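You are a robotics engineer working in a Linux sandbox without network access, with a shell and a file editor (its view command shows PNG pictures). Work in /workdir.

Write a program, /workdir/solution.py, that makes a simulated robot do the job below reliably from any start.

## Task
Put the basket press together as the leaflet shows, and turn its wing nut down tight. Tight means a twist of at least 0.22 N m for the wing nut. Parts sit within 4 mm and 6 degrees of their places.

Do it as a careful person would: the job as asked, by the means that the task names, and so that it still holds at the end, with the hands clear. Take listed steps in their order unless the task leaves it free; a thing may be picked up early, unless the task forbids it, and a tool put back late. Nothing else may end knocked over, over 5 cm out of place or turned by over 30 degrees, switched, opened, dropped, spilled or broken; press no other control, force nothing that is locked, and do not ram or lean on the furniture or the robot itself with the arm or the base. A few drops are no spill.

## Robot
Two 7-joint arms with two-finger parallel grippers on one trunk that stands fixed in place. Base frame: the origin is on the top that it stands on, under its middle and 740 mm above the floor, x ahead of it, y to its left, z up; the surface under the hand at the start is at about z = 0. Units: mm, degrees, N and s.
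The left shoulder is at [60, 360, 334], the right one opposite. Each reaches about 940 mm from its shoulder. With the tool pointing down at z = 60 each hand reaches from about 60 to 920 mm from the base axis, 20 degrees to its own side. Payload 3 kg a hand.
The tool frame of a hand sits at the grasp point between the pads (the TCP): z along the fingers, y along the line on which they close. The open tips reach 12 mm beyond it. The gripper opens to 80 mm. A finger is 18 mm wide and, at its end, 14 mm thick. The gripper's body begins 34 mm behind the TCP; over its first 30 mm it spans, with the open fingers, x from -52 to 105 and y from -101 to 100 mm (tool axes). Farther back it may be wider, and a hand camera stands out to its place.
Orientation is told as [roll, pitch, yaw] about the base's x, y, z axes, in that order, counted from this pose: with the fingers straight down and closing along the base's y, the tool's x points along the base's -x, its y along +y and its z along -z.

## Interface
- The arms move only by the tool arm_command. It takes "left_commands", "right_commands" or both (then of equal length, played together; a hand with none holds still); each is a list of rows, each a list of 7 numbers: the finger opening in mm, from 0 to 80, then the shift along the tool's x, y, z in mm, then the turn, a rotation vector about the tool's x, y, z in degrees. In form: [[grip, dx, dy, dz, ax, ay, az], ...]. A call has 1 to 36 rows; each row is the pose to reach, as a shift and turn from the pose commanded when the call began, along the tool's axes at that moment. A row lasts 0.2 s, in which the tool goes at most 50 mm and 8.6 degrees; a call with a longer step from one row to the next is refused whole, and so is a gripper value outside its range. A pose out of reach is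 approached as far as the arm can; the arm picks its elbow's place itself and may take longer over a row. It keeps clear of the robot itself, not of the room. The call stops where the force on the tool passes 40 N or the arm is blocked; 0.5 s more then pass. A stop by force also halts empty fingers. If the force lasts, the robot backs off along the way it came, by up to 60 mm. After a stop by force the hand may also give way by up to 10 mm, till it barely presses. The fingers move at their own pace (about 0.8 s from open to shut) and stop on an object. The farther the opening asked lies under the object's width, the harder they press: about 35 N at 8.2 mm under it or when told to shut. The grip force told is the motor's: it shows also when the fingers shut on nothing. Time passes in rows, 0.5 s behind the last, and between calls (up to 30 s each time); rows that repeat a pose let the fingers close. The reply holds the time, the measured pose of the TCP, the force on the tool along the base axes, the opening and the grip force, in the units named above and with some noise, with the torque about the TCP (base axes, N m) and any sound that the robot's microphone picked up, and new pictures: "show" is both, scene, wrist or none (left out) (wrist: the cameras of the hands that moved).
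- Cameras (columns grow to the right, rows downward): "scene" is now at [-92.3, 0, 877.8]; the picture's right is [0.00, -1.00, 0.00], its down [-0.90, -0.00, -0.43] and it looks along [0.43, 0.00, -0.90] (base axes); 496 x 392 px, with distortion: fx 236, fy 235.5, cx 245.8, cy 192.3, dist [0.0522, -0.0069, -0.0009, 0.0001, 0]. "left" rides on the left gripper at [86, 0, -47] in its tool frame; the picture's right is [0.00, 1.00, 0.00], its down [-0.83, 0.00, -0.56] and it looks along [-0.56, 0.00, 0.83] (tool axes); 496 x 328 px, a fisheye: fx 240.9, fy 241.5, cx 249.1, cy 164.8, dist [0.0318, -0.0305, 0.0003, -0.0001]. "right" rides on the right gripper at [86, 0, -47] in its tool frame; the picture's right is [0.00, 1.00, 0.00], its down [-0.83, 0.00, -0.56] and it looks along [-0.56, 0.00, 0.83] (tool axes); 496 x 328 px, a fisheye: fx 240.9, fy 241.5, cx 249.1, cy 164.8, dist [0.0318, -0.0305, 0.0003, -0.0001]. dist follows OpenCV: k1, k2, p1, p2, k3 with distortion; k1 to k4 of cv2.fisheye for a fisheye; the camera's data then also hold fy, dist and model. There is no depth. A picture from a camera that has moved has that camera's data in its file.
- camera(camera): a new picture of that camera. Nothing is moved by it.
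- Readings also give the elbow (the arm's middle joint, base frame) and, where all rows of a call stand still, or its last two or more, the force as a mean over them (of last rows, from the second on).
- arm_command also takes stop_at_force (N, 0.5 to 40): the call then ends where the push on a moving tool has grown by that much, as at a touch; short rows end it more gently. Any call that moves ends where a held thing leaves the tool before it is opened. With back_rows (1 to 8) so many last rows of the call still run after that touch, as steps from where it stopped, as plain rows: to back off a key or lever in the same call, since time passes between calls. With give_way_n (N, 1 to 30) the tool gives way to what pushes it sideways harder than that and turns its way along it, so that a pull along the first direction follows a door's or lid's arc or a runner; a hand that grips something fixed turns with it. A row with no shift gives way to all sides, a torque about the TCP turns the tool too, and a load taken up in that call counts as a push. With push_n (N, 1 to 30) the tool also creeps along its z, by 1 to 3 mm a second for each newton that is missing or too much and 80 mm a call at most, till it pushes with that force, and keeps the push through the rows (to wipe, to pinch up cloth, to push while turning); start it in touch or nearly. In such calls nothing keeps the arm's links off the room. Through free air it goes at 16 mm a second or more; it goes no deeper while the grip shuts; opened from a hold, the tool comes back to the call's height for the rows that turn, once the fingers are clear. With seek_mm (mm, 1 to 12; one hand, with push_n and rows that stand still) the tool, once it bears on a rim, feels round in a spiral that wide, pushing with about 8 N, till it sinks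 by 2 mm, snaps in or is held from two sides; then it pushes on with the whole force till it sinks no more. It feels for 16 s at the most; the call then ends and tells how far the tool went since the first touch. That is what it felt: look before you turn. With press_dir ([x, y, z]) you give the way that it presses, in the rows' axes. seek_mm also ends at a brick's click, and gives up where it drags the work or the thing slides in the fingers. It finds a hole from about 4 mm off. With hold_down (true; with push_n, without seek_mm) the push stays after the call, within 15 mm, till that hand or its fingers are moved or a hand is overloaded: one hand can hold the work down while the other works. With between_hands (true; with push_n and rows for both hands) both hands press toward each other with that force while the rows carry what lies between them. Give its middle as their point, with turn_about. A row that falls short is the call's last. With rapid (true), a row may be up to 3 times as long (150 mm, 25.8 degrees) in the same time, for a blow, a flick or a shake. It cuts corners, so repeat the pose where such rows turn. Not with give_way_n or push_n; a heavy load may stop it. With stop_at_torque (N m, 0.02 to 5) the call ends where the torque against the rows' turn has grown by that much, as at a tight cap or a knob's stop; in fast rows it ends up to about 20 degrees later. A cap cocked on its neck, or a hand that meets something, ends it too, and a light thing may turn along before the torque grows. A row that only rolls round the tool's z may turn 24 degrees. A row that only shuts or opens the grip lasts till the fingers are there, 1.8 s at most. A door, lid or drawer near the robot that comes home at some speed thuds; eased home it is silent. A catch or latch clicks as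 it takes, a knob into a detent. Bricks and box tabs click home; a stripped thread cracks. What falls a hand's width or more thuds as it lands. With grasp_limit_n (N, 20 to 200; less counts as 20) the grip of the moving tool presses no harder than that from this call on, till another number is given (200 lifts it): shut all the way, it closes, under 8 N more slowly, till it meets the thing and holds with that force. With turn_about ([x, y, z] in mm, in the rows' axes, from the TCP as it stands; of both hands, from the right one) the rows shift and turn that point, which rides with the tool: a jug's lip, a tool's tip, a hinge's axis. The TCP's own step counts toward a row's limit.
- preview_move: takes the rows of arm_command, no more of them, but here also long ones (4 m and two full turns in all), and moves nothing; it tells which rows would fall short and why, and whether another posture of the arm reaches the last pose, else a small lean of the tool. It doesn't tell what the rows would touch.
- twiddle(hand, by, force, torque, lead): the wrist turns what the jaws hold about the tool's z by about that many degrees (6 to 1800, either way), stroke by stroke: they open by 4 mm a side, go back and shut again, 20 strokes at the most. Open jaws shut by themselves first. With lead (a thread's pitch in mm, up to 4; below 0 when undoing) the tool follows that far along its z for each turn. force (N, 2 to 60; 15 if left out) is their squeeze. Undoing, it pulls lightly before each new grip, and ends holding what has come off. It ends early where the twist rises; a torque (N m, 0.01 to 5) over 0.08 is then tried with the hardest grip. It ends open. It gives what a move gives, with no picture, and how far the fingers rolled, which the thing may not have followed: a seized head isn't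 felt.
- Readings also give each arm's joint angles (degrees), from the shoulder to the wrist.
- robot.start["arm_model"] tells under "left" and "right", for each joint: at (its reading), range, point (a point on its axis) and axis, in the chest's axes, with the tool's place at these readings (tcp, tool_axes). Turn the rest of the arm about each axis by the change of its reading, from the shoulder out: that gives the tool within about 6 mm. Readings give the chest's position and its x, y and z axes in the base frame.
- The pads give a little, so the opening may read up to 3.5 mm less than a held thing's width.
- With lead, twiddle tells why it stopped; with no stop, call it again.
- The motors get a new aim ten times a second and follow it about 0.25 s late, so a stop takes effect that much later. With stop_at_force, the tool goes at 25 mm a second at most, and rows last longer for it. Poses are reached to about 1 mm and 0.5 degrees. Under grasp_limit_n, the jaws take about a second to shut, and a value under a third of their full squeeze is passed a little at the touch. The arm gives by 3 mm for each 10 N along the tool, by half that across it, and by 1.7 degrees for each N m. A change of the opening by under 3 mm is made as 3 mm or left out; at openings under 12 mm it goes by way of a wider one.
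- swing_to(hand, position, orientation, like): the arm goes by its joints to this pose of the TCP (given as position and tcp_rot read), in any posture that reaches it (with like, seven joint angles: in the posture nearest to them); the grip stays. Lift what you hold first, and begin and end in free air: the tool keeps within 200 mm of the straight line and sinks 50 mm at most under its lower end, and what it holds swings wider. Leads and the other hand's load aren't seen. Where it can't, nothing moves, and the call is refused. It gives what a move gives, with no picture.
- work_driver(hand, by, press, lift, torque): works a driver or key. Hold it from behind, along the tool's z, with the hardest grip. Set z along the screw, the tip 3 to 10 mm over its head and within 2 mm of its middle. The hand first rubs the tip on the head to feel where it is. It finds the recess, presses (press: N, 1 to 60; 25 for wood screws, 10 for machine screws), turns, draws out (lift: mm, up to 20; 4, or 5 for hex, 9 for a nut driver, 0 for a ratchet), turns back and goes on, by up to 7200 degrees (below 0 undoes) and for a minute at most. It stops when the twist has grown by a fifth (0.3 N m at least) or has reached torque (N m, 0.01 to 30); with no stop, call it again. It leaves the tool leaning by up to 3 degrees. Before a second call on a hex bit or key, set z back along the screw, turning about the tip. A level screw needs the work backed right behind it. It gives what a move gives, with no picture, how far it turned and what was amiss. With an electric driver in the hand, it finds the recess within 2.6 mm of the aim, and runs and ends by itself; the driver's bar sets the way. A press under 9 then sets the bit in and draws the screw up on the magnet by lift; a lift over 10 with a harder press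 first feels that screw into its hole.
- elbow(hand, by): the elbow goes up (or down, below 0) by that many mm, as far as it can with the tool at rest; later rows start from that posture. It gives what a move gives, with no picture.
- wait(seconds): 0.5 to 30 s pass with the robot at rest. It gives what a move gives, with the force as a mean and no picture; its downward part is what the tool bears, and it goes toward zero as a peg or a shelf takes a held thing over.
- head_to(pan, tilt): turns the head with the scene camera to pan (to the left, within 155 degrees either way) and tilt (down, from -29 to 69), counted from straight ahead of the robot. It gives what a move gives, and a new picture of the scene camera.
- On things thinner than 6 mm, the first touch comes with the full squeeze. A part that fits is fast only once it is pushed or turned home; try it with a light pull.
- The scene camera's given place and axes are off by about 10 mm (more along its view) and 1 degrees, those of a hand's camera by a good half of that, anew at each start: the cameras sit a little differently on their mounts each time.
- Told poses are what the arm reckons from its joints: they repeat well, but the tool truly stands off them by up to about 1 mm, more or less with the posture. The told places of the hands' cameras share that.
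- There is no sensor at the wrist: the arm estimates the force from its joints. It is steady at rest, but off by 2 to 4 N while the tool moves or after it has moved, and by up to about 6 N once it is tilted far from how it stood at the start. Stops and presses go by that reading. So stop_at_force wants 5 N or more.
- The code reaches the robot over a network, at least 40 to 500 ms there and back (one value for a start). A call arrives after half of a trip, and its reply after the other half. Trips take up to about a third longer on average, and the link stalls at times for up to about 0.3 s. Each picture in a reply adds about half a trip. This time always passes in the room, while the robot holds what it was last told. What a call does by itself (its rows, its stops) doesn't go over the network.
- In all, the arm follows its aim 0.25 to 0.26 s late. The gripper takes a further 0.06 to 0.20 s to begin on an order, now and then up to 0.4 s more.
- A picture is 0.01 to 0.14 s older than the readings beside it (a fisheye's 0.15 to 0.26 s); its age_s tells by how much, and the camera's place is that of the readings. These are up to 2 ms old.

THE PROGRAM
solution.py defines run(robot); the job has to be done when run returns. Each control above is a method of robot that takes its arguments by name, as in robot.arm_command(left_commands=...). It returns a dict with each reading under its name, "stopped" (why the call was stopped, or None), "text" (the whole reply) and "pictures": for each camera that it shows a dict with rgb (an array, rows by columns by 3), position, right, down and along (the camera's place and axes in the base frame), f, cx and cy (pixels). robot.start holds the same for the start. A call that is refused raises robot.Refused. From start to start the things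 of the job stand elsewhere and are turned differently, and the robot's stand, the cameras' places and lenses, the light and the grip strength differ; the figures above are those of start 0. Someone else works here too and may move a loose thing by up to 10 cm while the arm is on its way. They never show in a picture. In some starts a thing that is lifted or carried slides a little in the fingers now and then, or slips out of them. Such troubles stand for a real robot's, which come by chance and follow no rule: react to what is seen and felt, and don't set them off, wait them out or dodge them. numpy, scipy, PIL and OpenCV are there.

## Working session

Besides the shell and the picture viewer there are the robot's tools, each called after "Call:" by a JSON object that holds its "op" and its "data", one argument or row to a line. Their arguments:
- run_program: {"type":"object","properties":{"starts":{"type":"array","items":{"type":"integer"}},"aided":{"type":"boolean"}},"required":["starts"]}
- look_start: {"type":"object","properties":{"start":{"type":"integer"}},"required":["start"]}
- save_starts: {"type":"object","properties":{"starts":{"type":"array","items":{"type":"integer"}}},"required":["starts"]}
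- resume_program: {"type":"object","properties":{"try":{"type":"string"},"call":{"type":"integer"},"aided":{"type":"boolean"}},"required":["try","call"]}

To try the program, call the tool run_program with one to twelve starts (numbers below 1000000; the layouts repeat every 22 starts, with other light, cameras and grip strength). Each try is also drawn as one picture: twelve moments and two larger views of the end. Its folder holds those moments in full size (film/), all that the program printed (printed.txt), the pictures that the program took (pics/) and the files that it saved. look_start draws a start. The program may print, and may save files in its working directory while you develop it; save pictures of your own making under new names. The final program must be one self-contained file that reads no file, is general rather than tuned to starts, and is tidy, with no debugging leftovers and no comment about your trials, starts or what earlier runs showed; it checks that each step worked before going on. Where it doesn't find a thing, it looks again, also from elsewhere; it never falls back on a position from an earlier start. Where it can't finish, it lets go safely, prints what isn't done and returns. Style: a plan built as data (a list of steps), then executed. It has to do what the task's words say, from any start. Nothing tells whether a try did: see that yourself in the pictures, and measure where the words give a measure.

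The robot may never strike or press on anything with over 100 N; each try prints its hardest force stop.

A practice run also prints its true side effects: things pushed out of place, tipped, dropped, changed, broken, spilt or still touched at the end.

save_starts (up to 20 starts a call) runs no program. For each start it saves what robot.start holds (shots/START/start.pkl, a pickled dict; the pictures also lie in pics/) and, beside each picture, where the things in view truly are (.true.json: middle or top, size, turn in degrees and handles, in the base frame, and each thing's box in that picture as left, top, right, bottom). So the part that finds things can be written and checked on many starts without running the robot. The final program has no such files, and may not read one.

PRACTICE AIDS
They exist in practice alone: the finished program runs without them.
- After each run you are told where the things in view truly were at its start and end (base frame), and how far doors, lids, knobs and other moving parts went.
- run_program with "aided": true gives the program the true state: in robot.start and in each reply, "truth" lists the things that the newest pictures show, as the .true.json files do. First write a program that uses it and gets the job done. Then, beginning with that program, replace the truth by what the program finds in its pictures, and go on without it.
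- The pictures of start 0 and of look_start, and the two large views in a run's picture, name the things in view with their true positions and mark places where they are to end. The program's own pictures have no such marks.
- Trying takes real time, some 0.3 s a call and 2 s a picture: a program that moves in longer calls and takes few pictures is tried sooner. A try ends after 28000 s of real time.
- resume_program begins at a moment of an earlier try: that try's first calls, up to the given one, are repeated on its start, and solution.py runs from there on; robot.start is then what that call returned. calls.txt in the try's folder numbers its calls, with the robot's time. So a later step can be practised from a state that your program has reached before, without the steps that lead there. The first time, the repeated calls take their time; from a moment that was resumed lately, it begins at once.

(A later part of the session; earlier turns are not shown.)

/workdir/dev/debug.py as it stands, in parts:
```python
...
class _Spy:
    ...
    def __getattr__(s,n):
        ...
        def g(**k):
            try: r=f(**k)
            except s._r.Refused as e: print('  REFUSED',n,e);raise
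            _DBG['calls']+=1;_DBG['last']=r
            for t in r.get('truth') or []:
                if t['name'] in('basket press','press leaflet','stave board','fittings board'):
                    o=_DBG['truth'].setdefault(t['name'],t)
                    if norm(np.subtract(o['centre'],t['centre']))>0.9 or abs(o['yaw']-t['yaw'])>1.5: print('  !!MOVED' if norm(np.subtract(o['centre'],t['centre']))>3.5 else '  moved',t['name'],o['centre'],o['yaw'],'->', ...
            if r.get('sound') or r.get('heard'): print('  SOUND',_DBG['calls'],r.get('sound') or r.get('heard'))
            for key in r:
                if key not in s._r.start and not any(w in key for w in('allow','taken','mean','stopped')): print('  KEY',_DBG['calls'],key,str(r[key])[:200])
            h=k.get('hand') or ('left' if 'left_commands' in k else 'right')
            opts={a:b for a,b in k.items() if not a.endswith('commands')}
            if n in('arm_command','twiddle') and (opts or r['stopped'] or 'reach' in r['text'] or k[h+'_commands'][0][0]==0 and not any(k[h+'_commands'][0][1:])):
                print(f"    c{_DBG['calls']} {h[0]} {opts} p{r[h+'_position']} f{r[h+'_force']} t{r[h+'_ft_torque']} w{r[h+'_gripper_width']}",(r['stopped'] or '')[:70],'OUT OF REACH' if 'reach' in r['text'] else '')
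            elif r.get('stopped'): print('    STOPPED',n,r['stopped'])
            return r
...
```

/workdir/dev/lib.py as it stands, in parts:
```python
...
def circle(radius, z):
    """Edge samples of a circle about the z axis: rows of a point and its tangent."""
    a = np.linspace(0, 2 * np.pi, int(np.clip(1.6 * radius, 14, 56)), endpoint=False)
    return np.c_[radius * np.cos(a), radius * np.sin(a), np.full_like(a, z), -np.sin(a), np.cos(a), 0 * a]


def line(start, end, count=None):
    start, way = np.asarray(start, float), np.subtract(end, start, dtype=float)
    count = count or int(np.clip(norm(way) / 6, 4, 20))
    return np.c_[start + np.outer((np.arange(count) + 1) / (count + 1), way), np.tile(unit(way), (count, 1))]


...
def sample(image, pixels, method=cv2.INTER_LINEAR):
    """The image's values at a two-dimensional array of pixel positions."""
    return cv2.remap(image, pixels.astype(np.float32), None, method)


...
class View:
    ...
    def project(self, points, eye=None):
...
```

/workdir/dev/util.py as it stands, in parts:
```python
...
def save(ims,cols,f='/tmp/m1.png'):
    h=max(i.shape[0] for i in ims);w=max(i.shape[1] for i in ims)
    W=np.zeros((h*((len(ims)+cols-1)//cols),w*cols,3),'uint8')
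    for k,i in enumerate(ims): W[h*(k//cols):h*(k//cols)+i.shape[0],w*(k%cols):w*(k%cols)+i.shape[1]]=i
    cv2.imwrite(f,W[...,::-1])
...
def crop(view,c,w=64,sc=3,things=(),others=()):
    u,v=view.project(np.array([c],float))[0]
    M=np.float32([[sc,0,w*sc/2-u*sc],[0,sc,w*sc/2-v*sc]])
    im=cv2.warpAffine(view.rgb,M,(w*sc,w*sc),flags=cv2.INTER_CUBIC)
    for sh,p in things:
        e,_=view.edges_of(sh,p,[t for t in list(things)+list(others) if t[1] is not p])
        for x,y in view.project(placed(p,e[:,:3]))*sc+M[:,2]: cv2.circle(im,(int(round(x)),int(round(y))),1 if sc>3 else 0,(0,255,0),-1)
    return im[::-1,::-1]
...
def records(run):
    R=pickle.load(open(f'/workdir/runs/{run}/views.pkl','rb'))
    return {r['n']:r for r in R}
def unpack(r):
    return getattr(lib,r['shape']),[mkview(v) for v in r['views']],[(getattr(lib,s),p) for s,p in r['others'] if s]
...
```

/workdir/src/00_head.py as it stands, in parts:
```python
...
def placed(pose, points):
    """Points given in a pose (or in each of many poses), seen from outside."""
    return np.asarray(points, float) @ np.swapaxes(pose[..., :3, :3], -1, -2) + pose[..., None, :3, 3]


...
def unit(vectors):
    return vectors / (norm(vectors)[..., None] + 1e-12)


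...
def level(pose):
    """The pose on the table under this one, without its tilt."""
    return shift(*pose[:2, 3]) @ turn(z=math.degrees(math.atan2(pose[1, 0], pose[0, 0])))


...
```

Call:
{"op": "run_program", "data": {
  "starts": [8,5,20,19],
  "aided": true
}}

```text
start 8: the program ran to its end; ended at 197 s after 93 calls; force stops 0; side effects: none; picture: runs/013_start8/film.png
truly, at the start (base frame, mm): basket press middle [308.0, -10.0, 77.0], turned -22.0 degrees; oak stave middle [441.0, 361.0, 53.0], turned -91.0 degrees; oak stave middle [440.0, 303.0, 53.0], turned -91.0 degrees; oak stave middle [439.0, 245.0, 53.0], turned -91.0 degrees; oak stave middle [439.0, 187.0, 53.0], turned -91.0 degrees; oak stave middle [321.0, 362.0, 53.0], turned -91.0 degrees; oak stave middle [320.0, 304.0, 53.0], turned -91.0 degrees; oak stave middle [319.0, 246.0, 53.0], turned -91.0 degrees; oak stave middle [319.0, 188.0, 53.0], turned -91.0 degrees; pressing plate middle [240.0, -274.0, 25.0], turned 3.0 degrees; steel hoop middle [396.0, -237.0, 17.0], turned -19.0 degrees; pressing block middle [434.0, -357.0, 45.0], turned -166.0 degrees; brass collar middle [370.0, -365.0, 15.0], turned 72.0 degrees; wing nut middle [162.0, -203.0, 14.0], turned 97.0 degrees; press leaflet middle [614.0, -17.0, 133.0], turned -90.0 degrees; fittings board middle [351.0, -300.0, 5.0], turned -90.0 degrees
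truly, at the end (base frame, mm): basket press middle [308.0, -10.0, 77.0], turned -22.0 degrees; oak stave middle [441.0, 361.0, 53.0], turned -91.0 degrees; oak stave middle [440.0, 303.0, 53.0], turned -91.0 degrees; oak stave middle [439.0, 245.0, 53.0], turned -91.0 degrees; oak stave middle [439.0, 187.0, 53.0], turned -91.0 degrees; oak stave middle [321.0, 362.0, 53.0], turned -91.0 degrees; oak stave middle [320.0, 304.0, 53.0], turned -91.0 degrees; oak stave middle [319.0, 246.0, 53.0], turned -91.0 degrees; oak stave middle [319.0, 188.0, 53.0], turned -91.0 degrees; pressing plate middle [253.0, -270.0, 25.0], turned 1.0 degrees; steel hoop middle [396.0, -237.0, 17.0], turned -19.0 degrees; wing nut middle [162.0, -203.0, 14.0], turned 97.0 degrees; fittings board middle [351.0, -300.0, 5.0], turned -90.0 degrees; glass holder middle [228.0, -558.0, 38.0], turned -90.0 degrees; gilt-rimmed glass middle [312.0, -585.0, 51.0], turned -90.0 degrees; glass board middle [270.0, -620.0, 5.0], turned -90.0 degrees
FAILED Trouble('nothing is held as planned') ['run:1257', 'fit:1155', 'take:1075', 'check_hold:1080']
real 303s cpu 65s calls 93

start 5: the program ran to its end; ended at 882 s after 470 calls; force stops 1, the hardest at 40 N; side effects: none; picture: runs/013_start5/film.png
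truly, at the start (base frame, mm): basket press middle [323.0, 9.0, 77.0], turned 118.0 degrees; oak stave middle [433.0, 377.0, 53.0], turned -88.0 degrees; oak stave middle [435.0, 319.0, 53.0], turned -88.0 degrees; oak stave middle [438.0, 261.0, 53.0], turned -88.0 degrees; oak stave middle [440.0, 203.0, 53.0], turned -88.0 degrees; oak stave middle [313.0, 373.0, 53.0], turned -88.0 degrees; oak stave middle [315.0, 315.0, 53.0], turned -88.0 degrees; oak stave middle [318.0, 257.0, 53.0], turned -88.0 degrees; oak stave middle [320.0, 199.0, 53.0], turned -88.0 degrees; pressing plate middle [250.0, -409.0, 25.0], turned 5.0 degrees; steel hoop middle [411.0, -227.0, 17.0], turned 123.0 degrees; pressing block middle [465.0, -404.0, 45.0], turned 147.0 degrees; brass collar middle [393.0, -366.0, 15.0], turned 104.0 degrees; wing nut middle [163.0, -225.0, 14.0], turned -151.0 degrees; press leaflet middle [616.0, 8.0, 133.0], turned -90.0 degrees; fittings board middle [332.0, -304.0, 5.0], turned -93.0 degrees
truly, at the end (base frame, mm): basket press middle [259.0, 11.0, 77.0], turned 115.0 degrees; oak stave middle [206.0, 22.0, 73.0], turned -110.0 degrees; oak stave middle [265.0, 51.0, 73.0], turned -20.0 degrees; oak stave middle [293.0, -10.0, 73.0], turned -110.0 degrees; oak stave middle [234.0, -36.0, 73.0], turned 160.0 degrees; oak stave middle [230.0, 49.0, 73.0], turned 26.0 degrees; oak stave middle [292.0, 27.0, 73.0], turned -65.0 degrees; oak stave middle [269.0, -36.0, 73.0], turned -155.0 degrees; oak stave middle [208.0, -13.0, 73.0], turned -65.0 degrees; pressing plate middle [249.0, 6.0, 45.0], turned 22.0 degrees; steel hoop middle [253.0, 5.0, 111.0], turned 136.0 degrees; pressing block middle [250.0, 7.0, 95.0], turned 75.0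 degrees; brass collar middle [304.0, -4.0, 123.0], turned 101.0 degrees; wing nut middle [163.0, -225.0, 14.0], turned -151.0 degrees; fittings board middle [332.0, -304.0, 5.0], turned -93.0 degrees; glass holder middle [228.0, -558.0, 38.0], turned -90.0 degrees
PUSHED plate 0.5
PUSHED block 0.4
PUSHED stave 1 0.5
PUSHED stave 2 0.1
PUSHED stave 3 0.6
PUSHED stave 4 -0.0
PUSHED stave 5 0.5
PUSHED stave 6 -0.0
PUSHED stave 7 0.6
PUSHED stave 8 0.0
  !!MOVED basket press [323.0, 9.0, 77.0] 118.0 -> [259.0, 11.0, 77.0] 115.0 by call 425
PUSHED hoop 11.4
  !!MOVED basket press [259.0, 11.0, 77.0] 115.0 -> [256.0, 10.0, 81.0] 115.0 by call 429
  !!MOVED basket press [256.0, 10.0, 81.0] 115.0 -> [259.0, 11.0, 77.0] 115.0 by call 431
PUSHED collar -7.9
FAILED AttributeError("'NoneType' object has no attribute 'hand'") ['run:1258', 'take:1053']
real 1271s cpu 92s calls 470

start 20: the program ran to its end; ended at 787 s after 442 calls; force stops 0; side effects: none; picture: runs/013_start20/film.png
truly, at the start (base frame, mm): basket press middle [237.0, -32.0, 77.0], turned -170.0 degrees; oak stave middle [430.0, 317.0, 53.0], turned -90.0 degrees; oak stave middle [430.0, 259.0, 53.0], turned -90.0 degrees; oak stave middle [430.0, 201.0, 53.0], turned -90.0 degrees; oak stave middle [430.0, 143.0, 53.0], turned -90.0 degrees; oak stave middle [310.0, 317.0, 53.0], turned -90.0 degrees; oak stave middle [310.0, 259.0, 53.0], turned -90.0 degrees; oak stave middle [310.0, 201.0, 53.0], turned -90.0 degrees; oak stave middle [310.0, 143.0, 53.0], turned -90.0 degrees; pressing plate middle [213.0, -260.0, 25.0], turned -59.0 degrees; steel hoop middle [385.0, -246.0, 17.0], turned 175.0 degrees; pressing block middle [369.0, -389.0, 45.0], turned -7.0 degrees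; brass collar middle [392.0, -474.0, 15.0], turned -82.0 degrees; wing nut middle [196.0, -430.0, 24.0], turned -124.0 degrees; press leaflet middle [605.0, -48.0, 133.0], turned -91.0 degrees; fittings board middle [308.0, -357.0, 5.0], turned -92.0 degrees
truly, at the end (base frame, mm): basket press middle [181.0, -26.0, 77.0], turned -170.0 degrees; oak stave middle [210.0, 3.0, 73.0], turned -35.0 degrees; oak stave middle [222.0, -63.0, 73.0], turned -125.0 degrees; oak stave middle [156.0, -75.0, 73.0], turned 146.0 degrees; oak stave middle [137.0, -45.0, 73.0], turned -80.0 degrees; oak stave middle [229.0, -28.0, 73.0], turned -79.0 degrees; oak stave middle [191.0, -82.0, 73.0], turned -170.0 degrees; oak stave middle [144.0, -10.0, 73.0], turned -125.0 degrees; oak stave middle [174.0, 10.0, 73.0], turned -170.0 degrees; pressing plate middle [183.0, -37.0, 45.0], turned -34.0 degrees; steel hoop middle [182.0, -37.0, 111.0], turned -161.0 degrees; pressing block middle [183.0, -36.0, 95.0], turned 35.0 degrees; brass collar middle [222.0, -46.0, 123.0], turned 1.0 degrees; wing nut middle [196.0, -430.0, 24.0], turned -124.0 degrees; fittings board middle [308.0, -357.0, 5.0], turned -92.0 degrees; glass holder middle [228.0, -608.0, 38.0], turned -90.0 degrees
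PUSHED plate 0.2
PUSHED block 0.3
PUSHED stave 1 0.1
PUSHED stave 2 0.5
PUSHED stave 3 0.5
PUSHED stave 4 0.2
PUSHED stave 5 0.3
PUSHED stave 6 0.2
PUSHED stave 7 0.2
PUSHED stave 8 -0.0
  !!MOVED basket press [237.0, -32.0, 77.0] -170.0 -> [181.0, -26.0, 77.0] -169.0 by call 397
PUSHED hoop 13.9
PUSHED collar -7.7
FAILED AttributeError("'NoneType' object has no attribute 'hand'") ['run:1258', 'take:1053']
real 1122s cpu 89s calls 442

start 19: the program ran to its end; ended at 240 s after 128 calls; force stops 0; side effects: none; picture: runs/013_start19/film.png
truly, at the start (base frame, mm): basket press middle [311.0, -22.0, 77.0], turned -96.0 degrees; oak stave middle [429.0, 357.0, 53.0], turned -87.0 degrees; oak stave middle [432.0, 299.0, 53.0], turned -87.0 degrees; oak stave middle [434.0, 241.0, 53.0], turned -87.0 degrees; oak stave middle [437.0, 183.0, 53.0], turned -87.0 degrees; oak stave middle [309.0, 351.0, 53.0], turned -87.0 degrees; oak stave middle [312.0, 293.0, 53.0], turned -87.0 degrees; oak stave middle [315.0, 235.0, 53.0], turned -87.0 degrees; oak stave middle [317.0, 177.0, 53.0], turned -87.0 degrees; pressing plate middle [215.0, -264.0, 25.0], turned -60.0 degrees; steel hoop middle [370.0, -213.0, 17.0], turned -98.0 degrees; pressing block middle [468.0, -395.0, 45.0], turned 62.0 degrees; brass collar middle [351.0, -350.0, 15.0], turned -91.0 degrees; wing nut middle [235.0, -411.0, 24.0], turned -128.0 degrees; press leaflet middle [607.0, -9.0, 133.0], turned -90.0 degrees; stave board middle [343.0, 265.0, 12.0], turned -87.0 degrees
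truly, at the end (base frame, mm): basket press middle [311.0, -22.0, 77.0], turned -96.0 degrees; oak stave middle [429.0, 357.0, 53.0], turned -87.0 degrees; oak stave middle [432.0, 299.0, 53.0], turned -87.0 degrees; oak stave middle [434.0, 241.0, 53.0], turned -87.0 degrees; oak stave middle [437.0, 183.0, 53.0], turned -87.0 degrees; oak stave middle [309.0, 351.0, 53.0], turned -87.0 degrees; oak stave middle [312.0, 293.0, 53.0], turned -87.0 degrees; oak stave middle [315.0, 235.0, 53.0], turned -87.0 degrees; oak stave middle [317.0, 177.0, 53.0], turned -87.0 degrees; pressing plate middle [323.0, -24.0, 45.0], turned -51.0 degrees; steel hoop middle [370.0, -213.0, 17.0], turned -98.0 degrees; pressing block middle [540.0, -283.0, 19.0], turned 91.0 degrees; brass collar middle [351.0, -350.0, 15.0], turned -91.0 degrees; wing nut middle [235.0, -411.0, 24.0], turned -128.0 degrees; fittings board middle [331.0, -295.0, 5.0], turned -88.0 degrees; press leaflet middle [607.0, -9.0, 133.0], turned -90.0 degrees
PUSHED plate 0.0
FAILED Trouble('the right arm was stopped: stopped (right hand): the held thing left the tool; the commanded pose is now the measured one') ['run:1257', 'fit:1156', 'put:1112', 'bring:1092', 'go:830',
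real 379s cpu 70s calls 128
```

```bash
cd /workdir && sed -n '/== plate/,$p' runs/013_start8/log.txt | cut -c1-200; sed -n '/== plate/,$p' runs/013_start19/log.txt | cut -c1-170; tail -5 runs/013_start19/calls.txt;  sed -n '/== hoop/,/PUSHED/p' runs/013_start5/log.txt | cut -c1-170; sed -n '/== hoop/,/MOVED/p' runs/013_start20/log.txt | cut -c1-170; sed -n '/== nut/,$p' runs/013_start20/log.txt | cut -c1-170; grep -h "plan stave" runs/013_start*/log.txt
```

```text
== plate after call 77 clock 143.8
  #17 inspect PLATE 0.79 at [ 240.5 -273.3   25.4] tilt 1.0  err [0.5 0.7 0.4] true tilt 0
  plan plate (1.6, 'right', 'grip', 0, 'to', [312.0, 1.0, 44.0]) 1.3s
  #18 take PLATE 0.82 at [ 239.9 -274.1   25.2] tilt 1.0 d [-0.7 -0.8 -0.1 -0.   0.   0. ] err [-0.1 -0.1  0.2] true tilt 0
    c91 r {'stop_at_force': 8} p[239.7, -275.4, 40.6] f[2.6, 1.0, 0.0] t[0.04, 0.24, 0.28] w48.1  
    c92 r {} p[239.8, -275.3, 40.5] f[2.4, 0.7, -0.1] t[0.01, 0.34, 0.14] w30.4  
    c93 r {} p[251.9, -271.2, 75.3] f[-0.8, -0.4, -2.7] t[0.05, 0.1, -0.06] w0.0 stopped in row 8 (right hand): the held thing left the tool; the comma 
FAILED Trouble('nothing is held as planned') ['run:1257', 'fit:1155', 'take:1075', 'check_hold:1080']
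== end after call 93 clock 196.6
real 303s cpu 65s calls 93
== plate after call 77 clock 129.7
  #17 inspect PLATE 0.77 at [ 216.4 -264.6   25.9] tilt 0.8  err [ 1.4 -0.6  0.9] true tilt 0
  plan plate (1.6, 'right', 'grip', 0, 'to', [323.0, -24.0, 45.0]) 1.2s
  #18 take PLATE 0.86 at [ 215.5 -264.3   25.6] tilt 0.8 d [-1.   0.3 -0.2 -0.1 -0.1 -0. ] err [ 0.5 -0.3  0.6] true tilt 0
    c89 r {'stop_at_force': 8} p[215.2, -264.3, 40.7] f[1.1, 1.4, 4.0] t[0.23, -0.25, 0.25] w48.0  
    c90 r {} p[215.3, -264.3, 40.6] f[1.1, 1.5, 4.0] t[0.21, -0.26, 0.26] w30.6  
  #19 check_hold PLATE 0.79 at [ 227.2 -261.7   60.4] tilt 0.7 d [-0.7  0.1 -1.3 -0.   0.1 -0. ] err [-0.8 -0.7  0.4] true tilt 0
  #20 check_hold PLATE 0.70 at [323.1 -24.6 188.8] tilt 0.2 d [ 0.1  0.1 -0.5 -0.   0.  -0. ] err [-0.9 -0.6 -0.2] true tilt 1
  #21 aim PRESS 0.49 at [323.6 -23.9   0.1] tilt 0.0 d [ 0.2 -0.5  0.1 -0.  -0.   0. ] 
  #22 check_hold PLATE 0.72 at [323.  -24.9 179.9] tilt 0.2 d [ 0.  -0.  -0.1 -0.   0.   0. ] err [-0.  -0.9 -0.1] true tilt 1
  #23 aim PRESS 0.56 at [323.1 -24.4   0.5] tilt 0.0 d [-0.6  0.4  0.5 -0.  -0.   0. ] 
    c102 r {'stop_at_force': 10} p[323.0, -23.5, 176.8] f[-1.5, 2.8, 4.8] t[0.19, -0.17, 0.28] w30.6  
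    c103 r {'stop_at_force': 10} p[322.9, -24.0, 62.1] f[-5.6, 4.2, 5.5] t[0.1, -0.22, 0.35] w30.6  
    c107 r {'stop_at_force': 10} p[323.6, -24.2, 74.9] f[0.7, 2.0, 4.6] t[0.11, -0.29, 0.32] w17.6 stopped in row 10 (right hand): the force on the tool changed by as mu 
    c108 r {'stop_at_force': 10} p[323.4, -24.3, 74.9] f[0.5, 1.4, 4.9] t[0.24, -0.35, 0.24] w17.6 stopped in row 3 (right hand): the force on the tool changed by as muc 
PUSHED plate 0.0
== block after call 110 clock 209.5
  #24 inspect BLOCK 0.62 at [ 469.2 -394.8   43. ] tilt 1.0  err [ 1.2  0.2 -2. ] true tilt 0
  plan block (2.2, 'right', 'grip', 0, 'to', [323.0, -24.0, 96.0]) 2.1s
  #25 take BLOCK 0.60 at [ 469.3 -395.1   43.1] tilt 0.8 d [ 0.1 -0.3  0.1  0.2  0.1  0. ] err [ 1.3 -0.1 -1.9] true tilt 0
    c123 r {'stop_at_force': 8} p[469.3, -394.8, 74.6] f[-1.5, 0.5, 0.9] t[0.06, -0.2, 0.2] w53.9  
    c124 r {} p[469.3, -394.8, 74.7] f[-1.4, 0.7, 1.0] t[0.07, -0.21, 0.2] w37.6  
  #26 check_hold BLOCK 0.69 at [ 468.9 -395.9   84.6] tilt 0.8 d [-0.1  0.1  0.7  0.2 -0.3 -0. ] err [-0.1 -0.9 -1.4] true tilt 0
    STOPPED swing_to stopped (right hand): the held thing left the tool; the commanded pose is now the measured one
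FAILED Trouble('the right arm was stopped: stopped (right hand): the held thing left the tool; the commanded pose is now the measured one') ['run:1257', 'fit:1156', 'put:
== end after call 128 clock 239.7
real 379s cpu 70s calls 128
124 235.0 s arm_command
125 237.2 s arm_command
126 237.2 s camera
127 238.3 s swing_to
128 239.7 s swing_to
== hoop after call 364 clock 719.4
  KEY 365 stops so far 1, the hardest at 40 N
  KEY 366 stops so far 1, the hardest at 40 N
  KEY 367 stops so far 1, the hardest at 40 N
  KEY 368 stops so far 1, the hardest at 40 N
  KEY 370 stops so far 1, the hardest at 40 N
  KEY 371 stops so far 1, the hardest at 40 N
  #85 inspect HOOP 0.83 at [ 412.3 -228.4   14.9] tilt 1.5  err [ 1.3 -1.4 -2.1] true tilt 0
  plan hoop (1.7, 'right', 'grip', 1, 'to', [313.0, 5.0, 111.0]) 1.6s
  KEY 373 stops so far 1, the hardest at 40 N
  KEY 374 stops so far 1, the hardest at 40 N
  KEY 375 stops so far 1, the hardest at 40 N
  #86 take HOOP 0.86 at [ 411.8 -227.6   14.9] tilt 1.4 d [-0.5  0.8 -0.   0.   0.1  0. ] err [ 0.8 -0.6 -2.1] true tilt 0
  KEY 377 stops so far 1, the hardest at 40 N
  KEY 378 stops so far 1, the hardest at 40 N
    c378 r {'stop_at_force': 8} p[461.1, -240.7, 24.5] f[0.4, -0.3, 0.7] t[0.21, 0.13, -0.15] w32.2  
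  KEY 379 stops so far 1, the hardest at 40 N
    c379 r {} p[461.1, -240.7, 24.5] f[0.7, -0.2, 0.6] t[0.27, 0.15, -0.18] w15.4  
  KEY 380 stops so far 1, the hardest at 40 N
  #87 check_hold HOOP 0.78 at [ 410.7 -228.3   55.2] tilt 0.9 d [ 0.9  0.8  0.6 -0.   0.5 -0.2] err [-0.3 -0.3 -1.8] true tilt 0
  KEY 382 stops so far 1, the hardest at 40 N
  KEY 383 stops so far 1, the hardest at 40 N
  KEY 384 stops so far 1, the hardest at 40 N
  KEY 385 stops so far 1, the hardest at 40 N
  #88 check_hold HOOP 0.66 at [312.6   3.7 182.2] tilt 1.0 d [-0.3 -0.2 -0.7 -0.3  0.6  0. ] err [-0.4 -0.3 -0.8] true tilt 1
  #89 aim PRESS 0.73 at [314.2   3.9  -0.6] tilt 0.1 d [-1.5 -0.3 -0.6 -0.1 -0.  -0.4] 
  KEY 387 stops so far 1, the hardest at 40 N
  #90 check_hold HOOP 0.64 at [314.1   1.7 130.9] tilt 0.6 d [ 0.3  0.  -0.5  0.4 -0.5 -0.1] err [-0.9 -0.3 -2.1] true tilt 0
  #91 aim PRESS 0.76 at [313.9   3.7  -0.9] tilt 0.2 d [-0.1  0.3 -0.9 -0.2 -0.  -0.1] 
  KEY 389 stops so far 1, the hardest at 40 N
  KEY 390 stops so far 1, the hardest at 40 N
    c390 r {'stop_at_force': 10} p[365.7, 1.4, 127.7] f[-0.8, 1.7, 2.9] t[-0.03, 0.01, 0.13] w15.1 stopped in row 10 (right hand): the force on the tool changed by as mu 
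  KEY 391 stops so far 1, the hardest at 40 N
    c391 r {'stop_at_force': 10} p[365.5, 1.4, 127.5] f[-0.8, 2.2, 8.1] t[-0.07, 0.0, 0.02] w15.1  
  KEY 392 stops so far 1, the hardest at 40 N
  #92 check_hold HOOP 0.68 at [312.8   0.9 126.6] tilt 0.2 d [ 0.   0.1 -0.  -0.1 -0.2  0. ] err [-1.2 -0.1 -1.4] true tilt 1
  #93 aim PRESS 0.77 at [314.    3.5  -0.9] tilt 0.2 d [-0.1  0.1 -0.9 -0.2 -0.  -0. ] 
  KEY 394 stops so far 1, the hardest at 40 N
  #94 check_hold HOOP 0.65 at [313.    1.9 130.8] tilt 0.3 d [ 0.1 -0.  -0.1 -0.1 -0.  -0. ] err [-1.  -0.1 -2.2] true tilt 1
  #95 aim PRESS 0.78 at [313.9   3.6  -0.9] tilt 0.2 d [ 0.1  0.  -0.9 -0.2 -0.   0. ] 
  KEY 396 stops so far 1, the hardest at 40 N
  KEY 397 stops so far 1, the hardest at 40 N
    c397 r {'stop_at_force': 10} p[365.5, 0.5, 127.5] f[-0.3, -0.9, 1.1] t[0.17, 0.07, 0.02] w15.1 stopped in row 10 (right hand): the force on the tool changed by as mu 
  KEY 398 stops so far 1, the hardest at 40 N
    c398 r {'stop_at_force': 10} p[365.3, 1.1, 127.8] f[0.3, 0.8, 2.5] t[0.09, 0.08, 0.08] w15.1 stopped in row 4 (right hand): the force on the tool changed by as muc 
  KEY 399 stops so far 1, the hardest at 40 N
  #96 check_hold HOOP 0.64 at [313.7   1.8 130.1] tilt 0.4 d [ 0.   0.  -0.1 -0.  -0.  -0. ] err [-0.3 -0.2 -1.9] true tilt 1
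  #97 aim PRESS 0.77 at [314.1   3.6  -0.9] tilt 0.2 d [-0.  -0.3 -0.9 -0.2 -0.   0. ] 
  KEY 401 stops so far 1, the hardest at 40 N
  KEY 402 stops so far 1, the hardest at 40 N
    c402 r {'stop_at_force': 10} p[365.9, 4.4, 127.8] f[0.4, -0.9, 0.7] t[0.19, 0.07, -0.08] w15.1 stopped in row 11 (right hand): the force on the tool changed by as mu 
  KEY 403 stops so far 1, the hardest at 40 N
    c403 r {'stop_at_force': 10} p[365.7, 4.5, 127.8] f[0.7, -1.5, 1.6] t[0.2, -0.06, 0.06] w15.1 stopped in row 4 (right hand): the force on the tool changed by as muc 
  KEY 404 stops so far 1, the hardest at 40 N
  #98 check_hold HOOP 0.67 at [313.9   4.8 130.4] tilt 0.2 d [ 0.  0.  0. -0. -0. -0.] err [-1.1 -0.2 -1.6] true tilt 1
  #99 aim PRESS 0.80 at [313.9   3.8  -1. ] tilt 0.2 d [ 0.2  0.2 -1.  -0.2 -0.  -0.1] 
  KEY 406 stops so far 1, the hardest at 40 N
  #100 check_hold HOOP 0.66 at [313.2   1.6 131.1] tilt 0.2 d [-0.1 -0.  -0.  -0.  -0.   0. ] err [-0.8 -0.4 -1.9] true tilt 1
  #101 aim PRESS 0.78 at [313.8   3.6  -0.8] tilt 0.2 d [-0.   0.2 -0.8 -0.2 -0.   0.1] 
  KEY 408 stops so far 1, the hardest at 40 N
  KEY 409 stops so far 1, the hardest at 40 N
    c409 r {'stop_at_force': 10} p[364.1, -1.5, 127.7] f[1.3, 1.4, 1.6] t[0.01, 0.15, 0.14] w15.1  
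  KEY 410 stops so far 1, the hardest at 40 N
  #102 check_hold HOOP 0.66 at [313.7  -2.6 129.3] tilt 0.4 d [-0.   0.   0.  -0.  -0.1  0. ] err [-1.3 -0.6 -1.7] true tilt 1
  #103 aim PRESS 0.81 at [314.    3.6  -0.9] tilt 0.2 d [-0.1 -0.2 -0.9 -0.2 -0.  -0.1] 
  KEY 412 stops so far 1, the hardest at 40 N
  #104 check_hold HOOP 0.65 at [313.    2.5 131.5] tilt 0.4 d [ 0.1 -0.  -0.  -0.   0.  -0. ] err [-1.  -0.5 -1.5] true tilt 1
  #105 aim PRESS 0.81 at [313.9   3.5  -0.7] tilt 0.2 d [-0.   0.2 -0.7 -0.2 -0.   0.1] 
  KEY 414 stops so far 1, the hardest at 40 N
  KEY 415 stops so far 1, the hardest at 40 N
    c415 r {'stop_at_force': 10} p[364.3, 1.4, 127.6] f[1.1, -1.1, -0.5] t[0.18, 0.03, 0.09] w15.1 stopped in row 11 (right hand): the force on the tool changed by as mu 
  KEY 416 stops so far 1, the hardest at 40 N
    c416 r {'stop_at_force': 10} p[363.4, 1.5, 127.3] f[0.7, -2.0, 7.6] t[0.08, 0.03, 0.07] w15.1  
  KEY 417 stops so far 1, the hardest at 40 N
  #106 check_hold HOOP 0.68 at [310.3   0.7 125.7] tilt 0.6 d [-0.1  0.   0.   0.  -0.1  0. ] err [-0.7 -0.3 -2.3] true tilt 1
  #107 aim PRESS 0.77 at [313.8   3.6  -1.1] tilt 0.2 d [ 0.1  0.  -1.1 -0.2 -0.  -0.1] 
  KEY 419 stops so far 1, the hardest at 40 N
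  #108 check_hold HOOP 0.68 at [313.3   1.7 130.8] tilt 0.1 d [ 0.  -0.  -0.1 -0.   0.  -0. ] err [-0.7 -0.3 -2.2] true tilt 1
  #109 aim PRESS 0.78 at [314.    3.7  -0.9] tilt 0.2 d [ 0.1 -0.2 -0.9 -0.2 -0.  -0. ] 
  KEY 421 stops so far 1, the hardest at 40 N
  KEY 422 stops so far 1, the hardest at 40 N
    c422 r {'stop_at_force': 10} p[367.0, 1.0, 127.5] f[0.8, 1.0, 2.1] t[-0.06, 0.05, 0.2] w15.1  
  KEY 423 stops so far 1, the hardest at 40 N
  KEY 424 stops so far 1, the hardest at 40 N
  !!MOVED basket press [323.0, 9.0, 77.0] 118.0 -> [259.0, 11.0, 77.0] 115.0 by call 425
  KEY 425 stops so far 1, the hardest at 40 N
  KEY 426 stops so far 1, the hardest at 40 N
    c426 r {'stop_at_force': 10} p[319.9, 3.3, 141.4] f[5.5, 0.8, -0.2] t[-0.13, -0.1, 0.01] w78.4 stopped in row 5 (right hand): the force on the tool changed by as muc 
  KEY 427 stops so far 1, the hardest at 40 N
    c427 r {'stop_at_force': 10} p[320.1, 3.6, 141.4] f[3.7, 0.5, 0.4] t[0.19, -0.09, 0.05] w78.7 stopped in row 5 (right hand): the force on the tool changed by as muc 
PUSHED hoop 11.4
== hoop after call 370 clock 680.8
  #85 inspect HOOP 0.81 at [ 384.3 -247.7   15.5] tilt 0.8  err [-0.7 -1.7 -1.5] true tilt 0
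  plan hoop (1.8, 'right', 'grip', 1, 'to', [239.0, -43.0, 111.0]) 1.5s
  #86 take HOOP 0.81 at [ 384.6 -246.7   15.6] tilt 0.7 d [ 0.3  1.   0.1 -0.1  0.   0. ] err [-0.4 -0.7 -1.4] true tilt 0
    c383 r {'stop_at_force': 8} p[428.3, -272.3, 25.5] f[0.6, 0.0, -0.5] t[0.19, 0.14, 0.2] w31.8  
    c384 r {} p[428.5, -272.5, 25.7] f[0.6, -0.7, -0.8] t[0.28, -0.01, 0.06] w15.3  
  #87 check_hold HOOP 0.71 at [ 382.6 -246.8   55.2] tilt 0.3 d [ 0.1  0.4  0.1  0.1  0.4 -0. ] err [-1.4  0.2 -1.8] true tilt 0
  #88 check_hold HOOP 0.67 at [236.2 -43.  181.3] tilt 0.8 d [-0.1  0.2  0.  -0.  -0.1  0. ] err [-1.8  0.  -1.7] true tilt 1
  #89 aim PRESS 0.73 at [237.5 -43.7  -0.5] tilt 0.1 d [-1.5 -0.9 -0.5 -0.  -0.1 -0.5] 
  #90 check_hold HOOP 0.69 at [235.2 -43.5 131. ] tilt 0.4 d [ 0.1  0.1 -0.2  0.  -0.  -0. ] err [-1.8  0.5 -2. ] true tilt 1
  #91 aim PRESS 0.75 at [237.5 -43.3  -0.7] tilt 0.2 d [ 0.1  0.5 -0.7 -0.  -0.2 -0.3] 
    c394 r {'stop_at_force': 10} p[288.7, -48.2, 122.6] f[-1.2, 1.3, -0.7] t[0.14, -0.27, 0.12] w15.3  
  !!MOVED basket press [237.0, -32.0, 77.0] -170.0 -> [181.0, -26.0, 77.0] -169.0 by call 397
== nut after call 435 clock 779.3
  #101 inspect NUT 0.60 at [ 195.6 -431.    24.1] tilt 1.6  err [-0.4 -1.   0.1] true tilt 0
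  plan nut None 0.1s
FAILED AttributeError("'NoneType' object has no attribute 'hand'") ['run:1258', 'take:1053']
== end after call 442 clock 787.0
real 1122s cpu 89s calls 442
  plan stave 1 (3.2, 'left', 'grip', 0, 'to', [230.0, 1.0, 72.0]) 0.3s
  plan stave 2 (3.5, 'right', 'grip', 0, 'to', [200.0, -15.0, 72.0]) 0.3s
  plan stave 3 (3.2, 'right', 'grip', 0, 'to', [191.0, -51.0, 72.0]) 0.2s
  plan stave 4 (3.2, 'left', 'grip', 0, 'to', [210.0, -82.0, 72.0]) 0.2s
  plan stave 5 (4.2, 'right', 'grip', 0, 'to', [247.0, -88.0, 72.0]) 0.4s
  plan stave 6 (2.3, 'left', 'grip', 0, 'to', [277.0, -70.0, 72.0]) 0.2s
  plan stave 7 (6.1, 'left', 'grip', 1, 'to', [285.0, -34.0, 72.0]) 0.3s
  plan stave 8 (3.1, 'left', 'grip', 0, 'to', [265.0, -4.0, 72.0]) 0.2s
  plan stave 1 (2.8, 'right', 'grip', 0, 'to', [272.0, -19.0, 73.0]) 0.3s
  plan stave 2 (2.6, 'left', 'grip', 0, 'to', [300.0, -42.0, 72.0]) 0.3s
  plan stave 3 (3.4, 'right', 'grip', 0, 'to', [335.0, -36.0, 71.0]) 0.2s
  plan stave 4 (2.1, 'left', 'grip', 0, 'to', [359.0, -10.0, 72.0]) 0.2s
  plan stave 5 (5.3, 'right', 'grip', 0, 'to', [354.0, 27.0, 71.0]) 0.5s
  plan stave 6 (2.6, 'left', 'grip', 0, 'to', [328.0, 48.0, 72.0]) 0.2s
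  plan stave 7 (6.3, 'right', 'grip', 2, 'to', [292.0, 46.0, 72.0]) 0.3s
  plan stave 8 (2.4, 'left', 'grip', 0, 'to', [269.0, 16.0, 72.0]) 0.2s
```

```bash
cd /workdir && grep -n -m1 -B8 -A3 "stops so far" runs/013_start5/log.txt | cut -c1-220; sed -i "s/'allow','taken','mean','stopped'/'allow','taken','mean','stop'/" dev/debug.py; cat > /tmp/t5.py <<'E'
import sys; sys.path.insert(0,'/workdir/dev')
from util import *
ims=[]
for run,ns in [('013_start5',[86,87,88,90]),('013_start20',[88,90])]:
  R=records(run)
  for n in ns:
    r=R[n];sh,V,O=unpack(r);v=V[0]
    ims.append(crop(v,r['pose'][:3,3],320,2,[(sh,r['pose'])]))
save(ims,3)
E
OMP_NUM_THREADS=1 python3 /tmp/t5.py; ls runs/013_start20/pics | tail -30 | tr '\n' ' '
```

```text
72-    c174 l {} p[438.9, 204.7, 94.2] f[0.7, -1.0, -0.6] t[0.11, 0.1, -0.1] w8.3  
73-  moved stave board [347.0, 287.0, 12.0] -88.0 -> [346.0, 287.0, 12.0] -88.0 by call 175
74-  #38 check_hold STAVE 0.85 at [438.4 204.   91.7] tilt 0.3 d [ 0.2 -0.2 -0.2  0.1 -0.2  0. ] err [-0.6  1.  -1.3] true tilt 0
75-  #39 check_hold STAVE 0.68 at [299.4 -41.4 196.4] tilt 0.4 d [ 0.1 -0.  -0.  -0.1  0.1  0. ] err [ 0.4  0.6 -1.6] true tilt 0
76-  #40 aim PRESS 0.88 at [313.2   5.   -1.2] tilt 0.1 d [ 2.3 -0.1 -1.2  0.1  0.   0.7] 
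77-  #41 check_hold STAVE 0.77 at [299.5 -38.4  96.9] tilt 0.5 d [-0.   0.1 -0.1  0.2  0.   0. ] err [ 0.5  0.6 -1.1] true tilt 0
78-  #42 aim PRESS 0.88 at [313.1   5.   -1.1] tilt 0.1 d [ 0.1  0.1 -1.1  0.1  0.1  0.1] 
79-    c186 l {'stop_at_force': 10} p[300.3, -40.6, 121.5] f[0.1, -1.4, -0.1] t[0.22, 0.1, -0.09] w8.3  
80:  KEY 190 stops so far 1, the hardest at 40 N
81-    c190 l {'stop_at_force': 10} p[299.8, -39.7, 127.6] f[0.2, -2.5, -0.6] t[0.29, 0.08, -0.11] w0.0 stopped in row 10 (left hand): the force on the tool passed its limit  
82-  KEY 191 stops so far 1, the hardest at 40 N
83-    c191 l {'stop_at_force': 10} p[299.5, -41.0, 127.2] f[0.0, -1.9, 0.1] t[0.28, 0.05, -0.14] w0.0 stopped in row 4 (left hand): the force on the tool changed by as much 
418_right.json 418_right.png 421_right.json 421_right.png 425_right.json 425_right.png 430_right.json 430_right.png 434_right.json 434_right.png 436_right.json 436_right.png 450_right.json 450_right.png 453_right.json 453_right.png 458_right.json 458_right.png 463_right.json 463_right.png 468_right.json 468_right.png 470_right.json 470_right.png 472_right.json 472_right.png 485_right.json 485_right.png 488_right.json 488_right.png 
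```

View /tmp/m1.png

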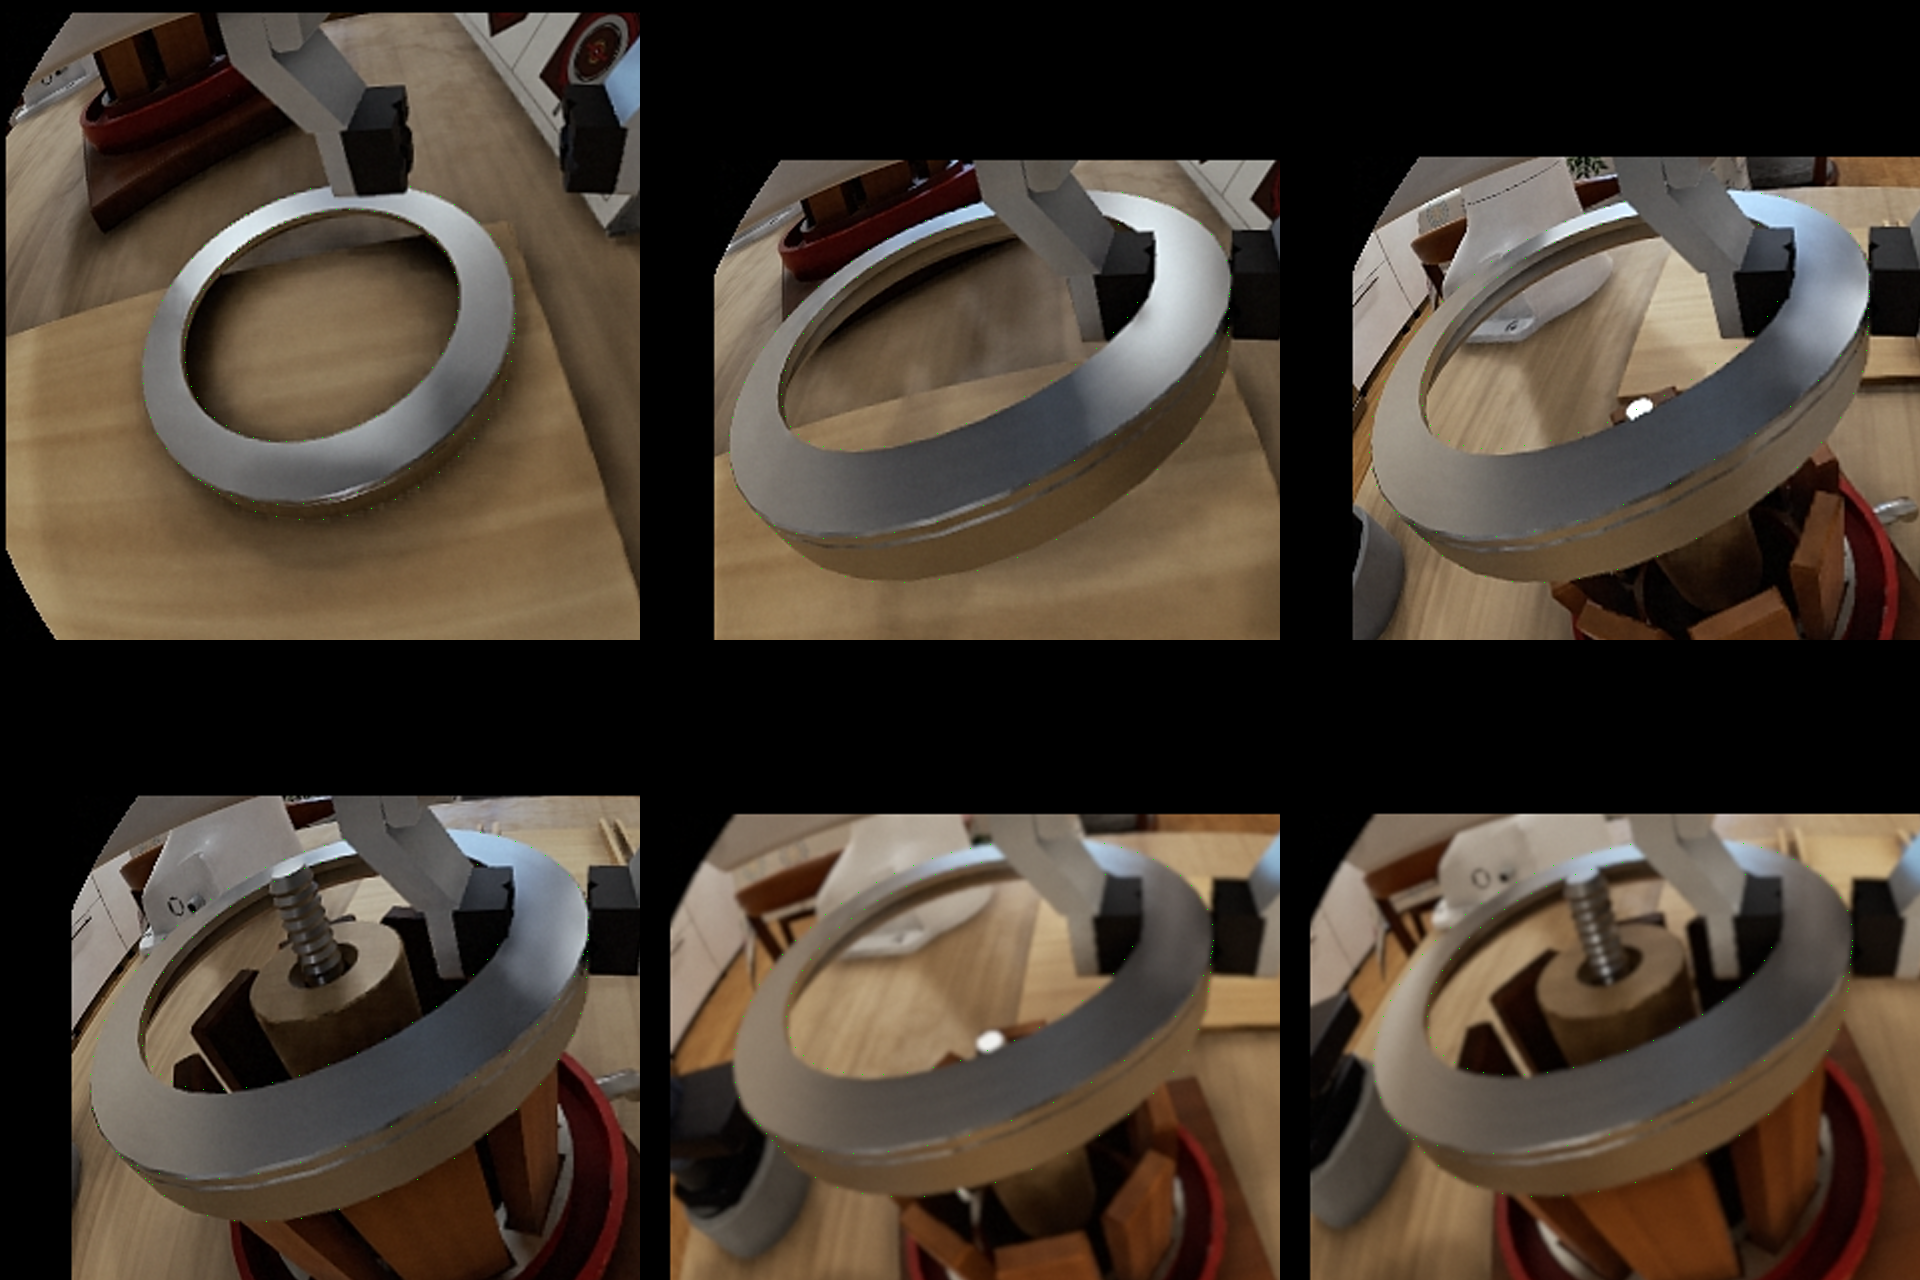

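```bash
cd /workdir && cat > /tmp/t6.py <<'E'
import sys; sys.path.insert(0,'/workdir/dev')
from util import *
R=records('013_start5')
r=R[5];sh,V,O=unpack(r);B=level(r['pose'])
ims=[]
for v in (V[0],V[2]):
    ys,xs=np.meshgrid(np.arange(140,-140,-.4),np.arange(160,-160,-.4))
    P=placed(B,np.dstack([xs,ys,24+0*xs]).reshape(-1,3)).reshape(*xs.shape,3)
    im=sample(v.rgb,v.project(P),cv2.INTER_CUBIC).copy()
    for x in (-40,-35,-25,-20,80,85,95,100):
        for y in range(-120,121,10): cv2.circle(im,(int((140-y)/.4),int((160-x)/.4)),1,(0,255,0),-1)
    ims.append(im)
r=R[91];sh,V,O=unpack(r);v=V[0];P=r['pose']
d=unit(np.cross(v.eye[:3,3]-P[:3,3],(0,0,1)))
a,z=np.meshgrid(np.arange(-10,10,.05),np.arange(160,120,-.05))
im=sample(v.rgb,v.project(P[:3,3]+a[...,None]*d+z[...,None]*np.array([0,0,1])),cv2.INTER_CUBIC).copy()
for k in range(120,160): cv2.line(im,(0,(160-k)*20),(30 if k%5 else 60,(160-k)*20),(0,255,0),1)
ims.append(im)
save(ims,3)
E
OMP_NUM_THREADS=1 python3 /tmp/t6.py
```

```text
(no output)
```

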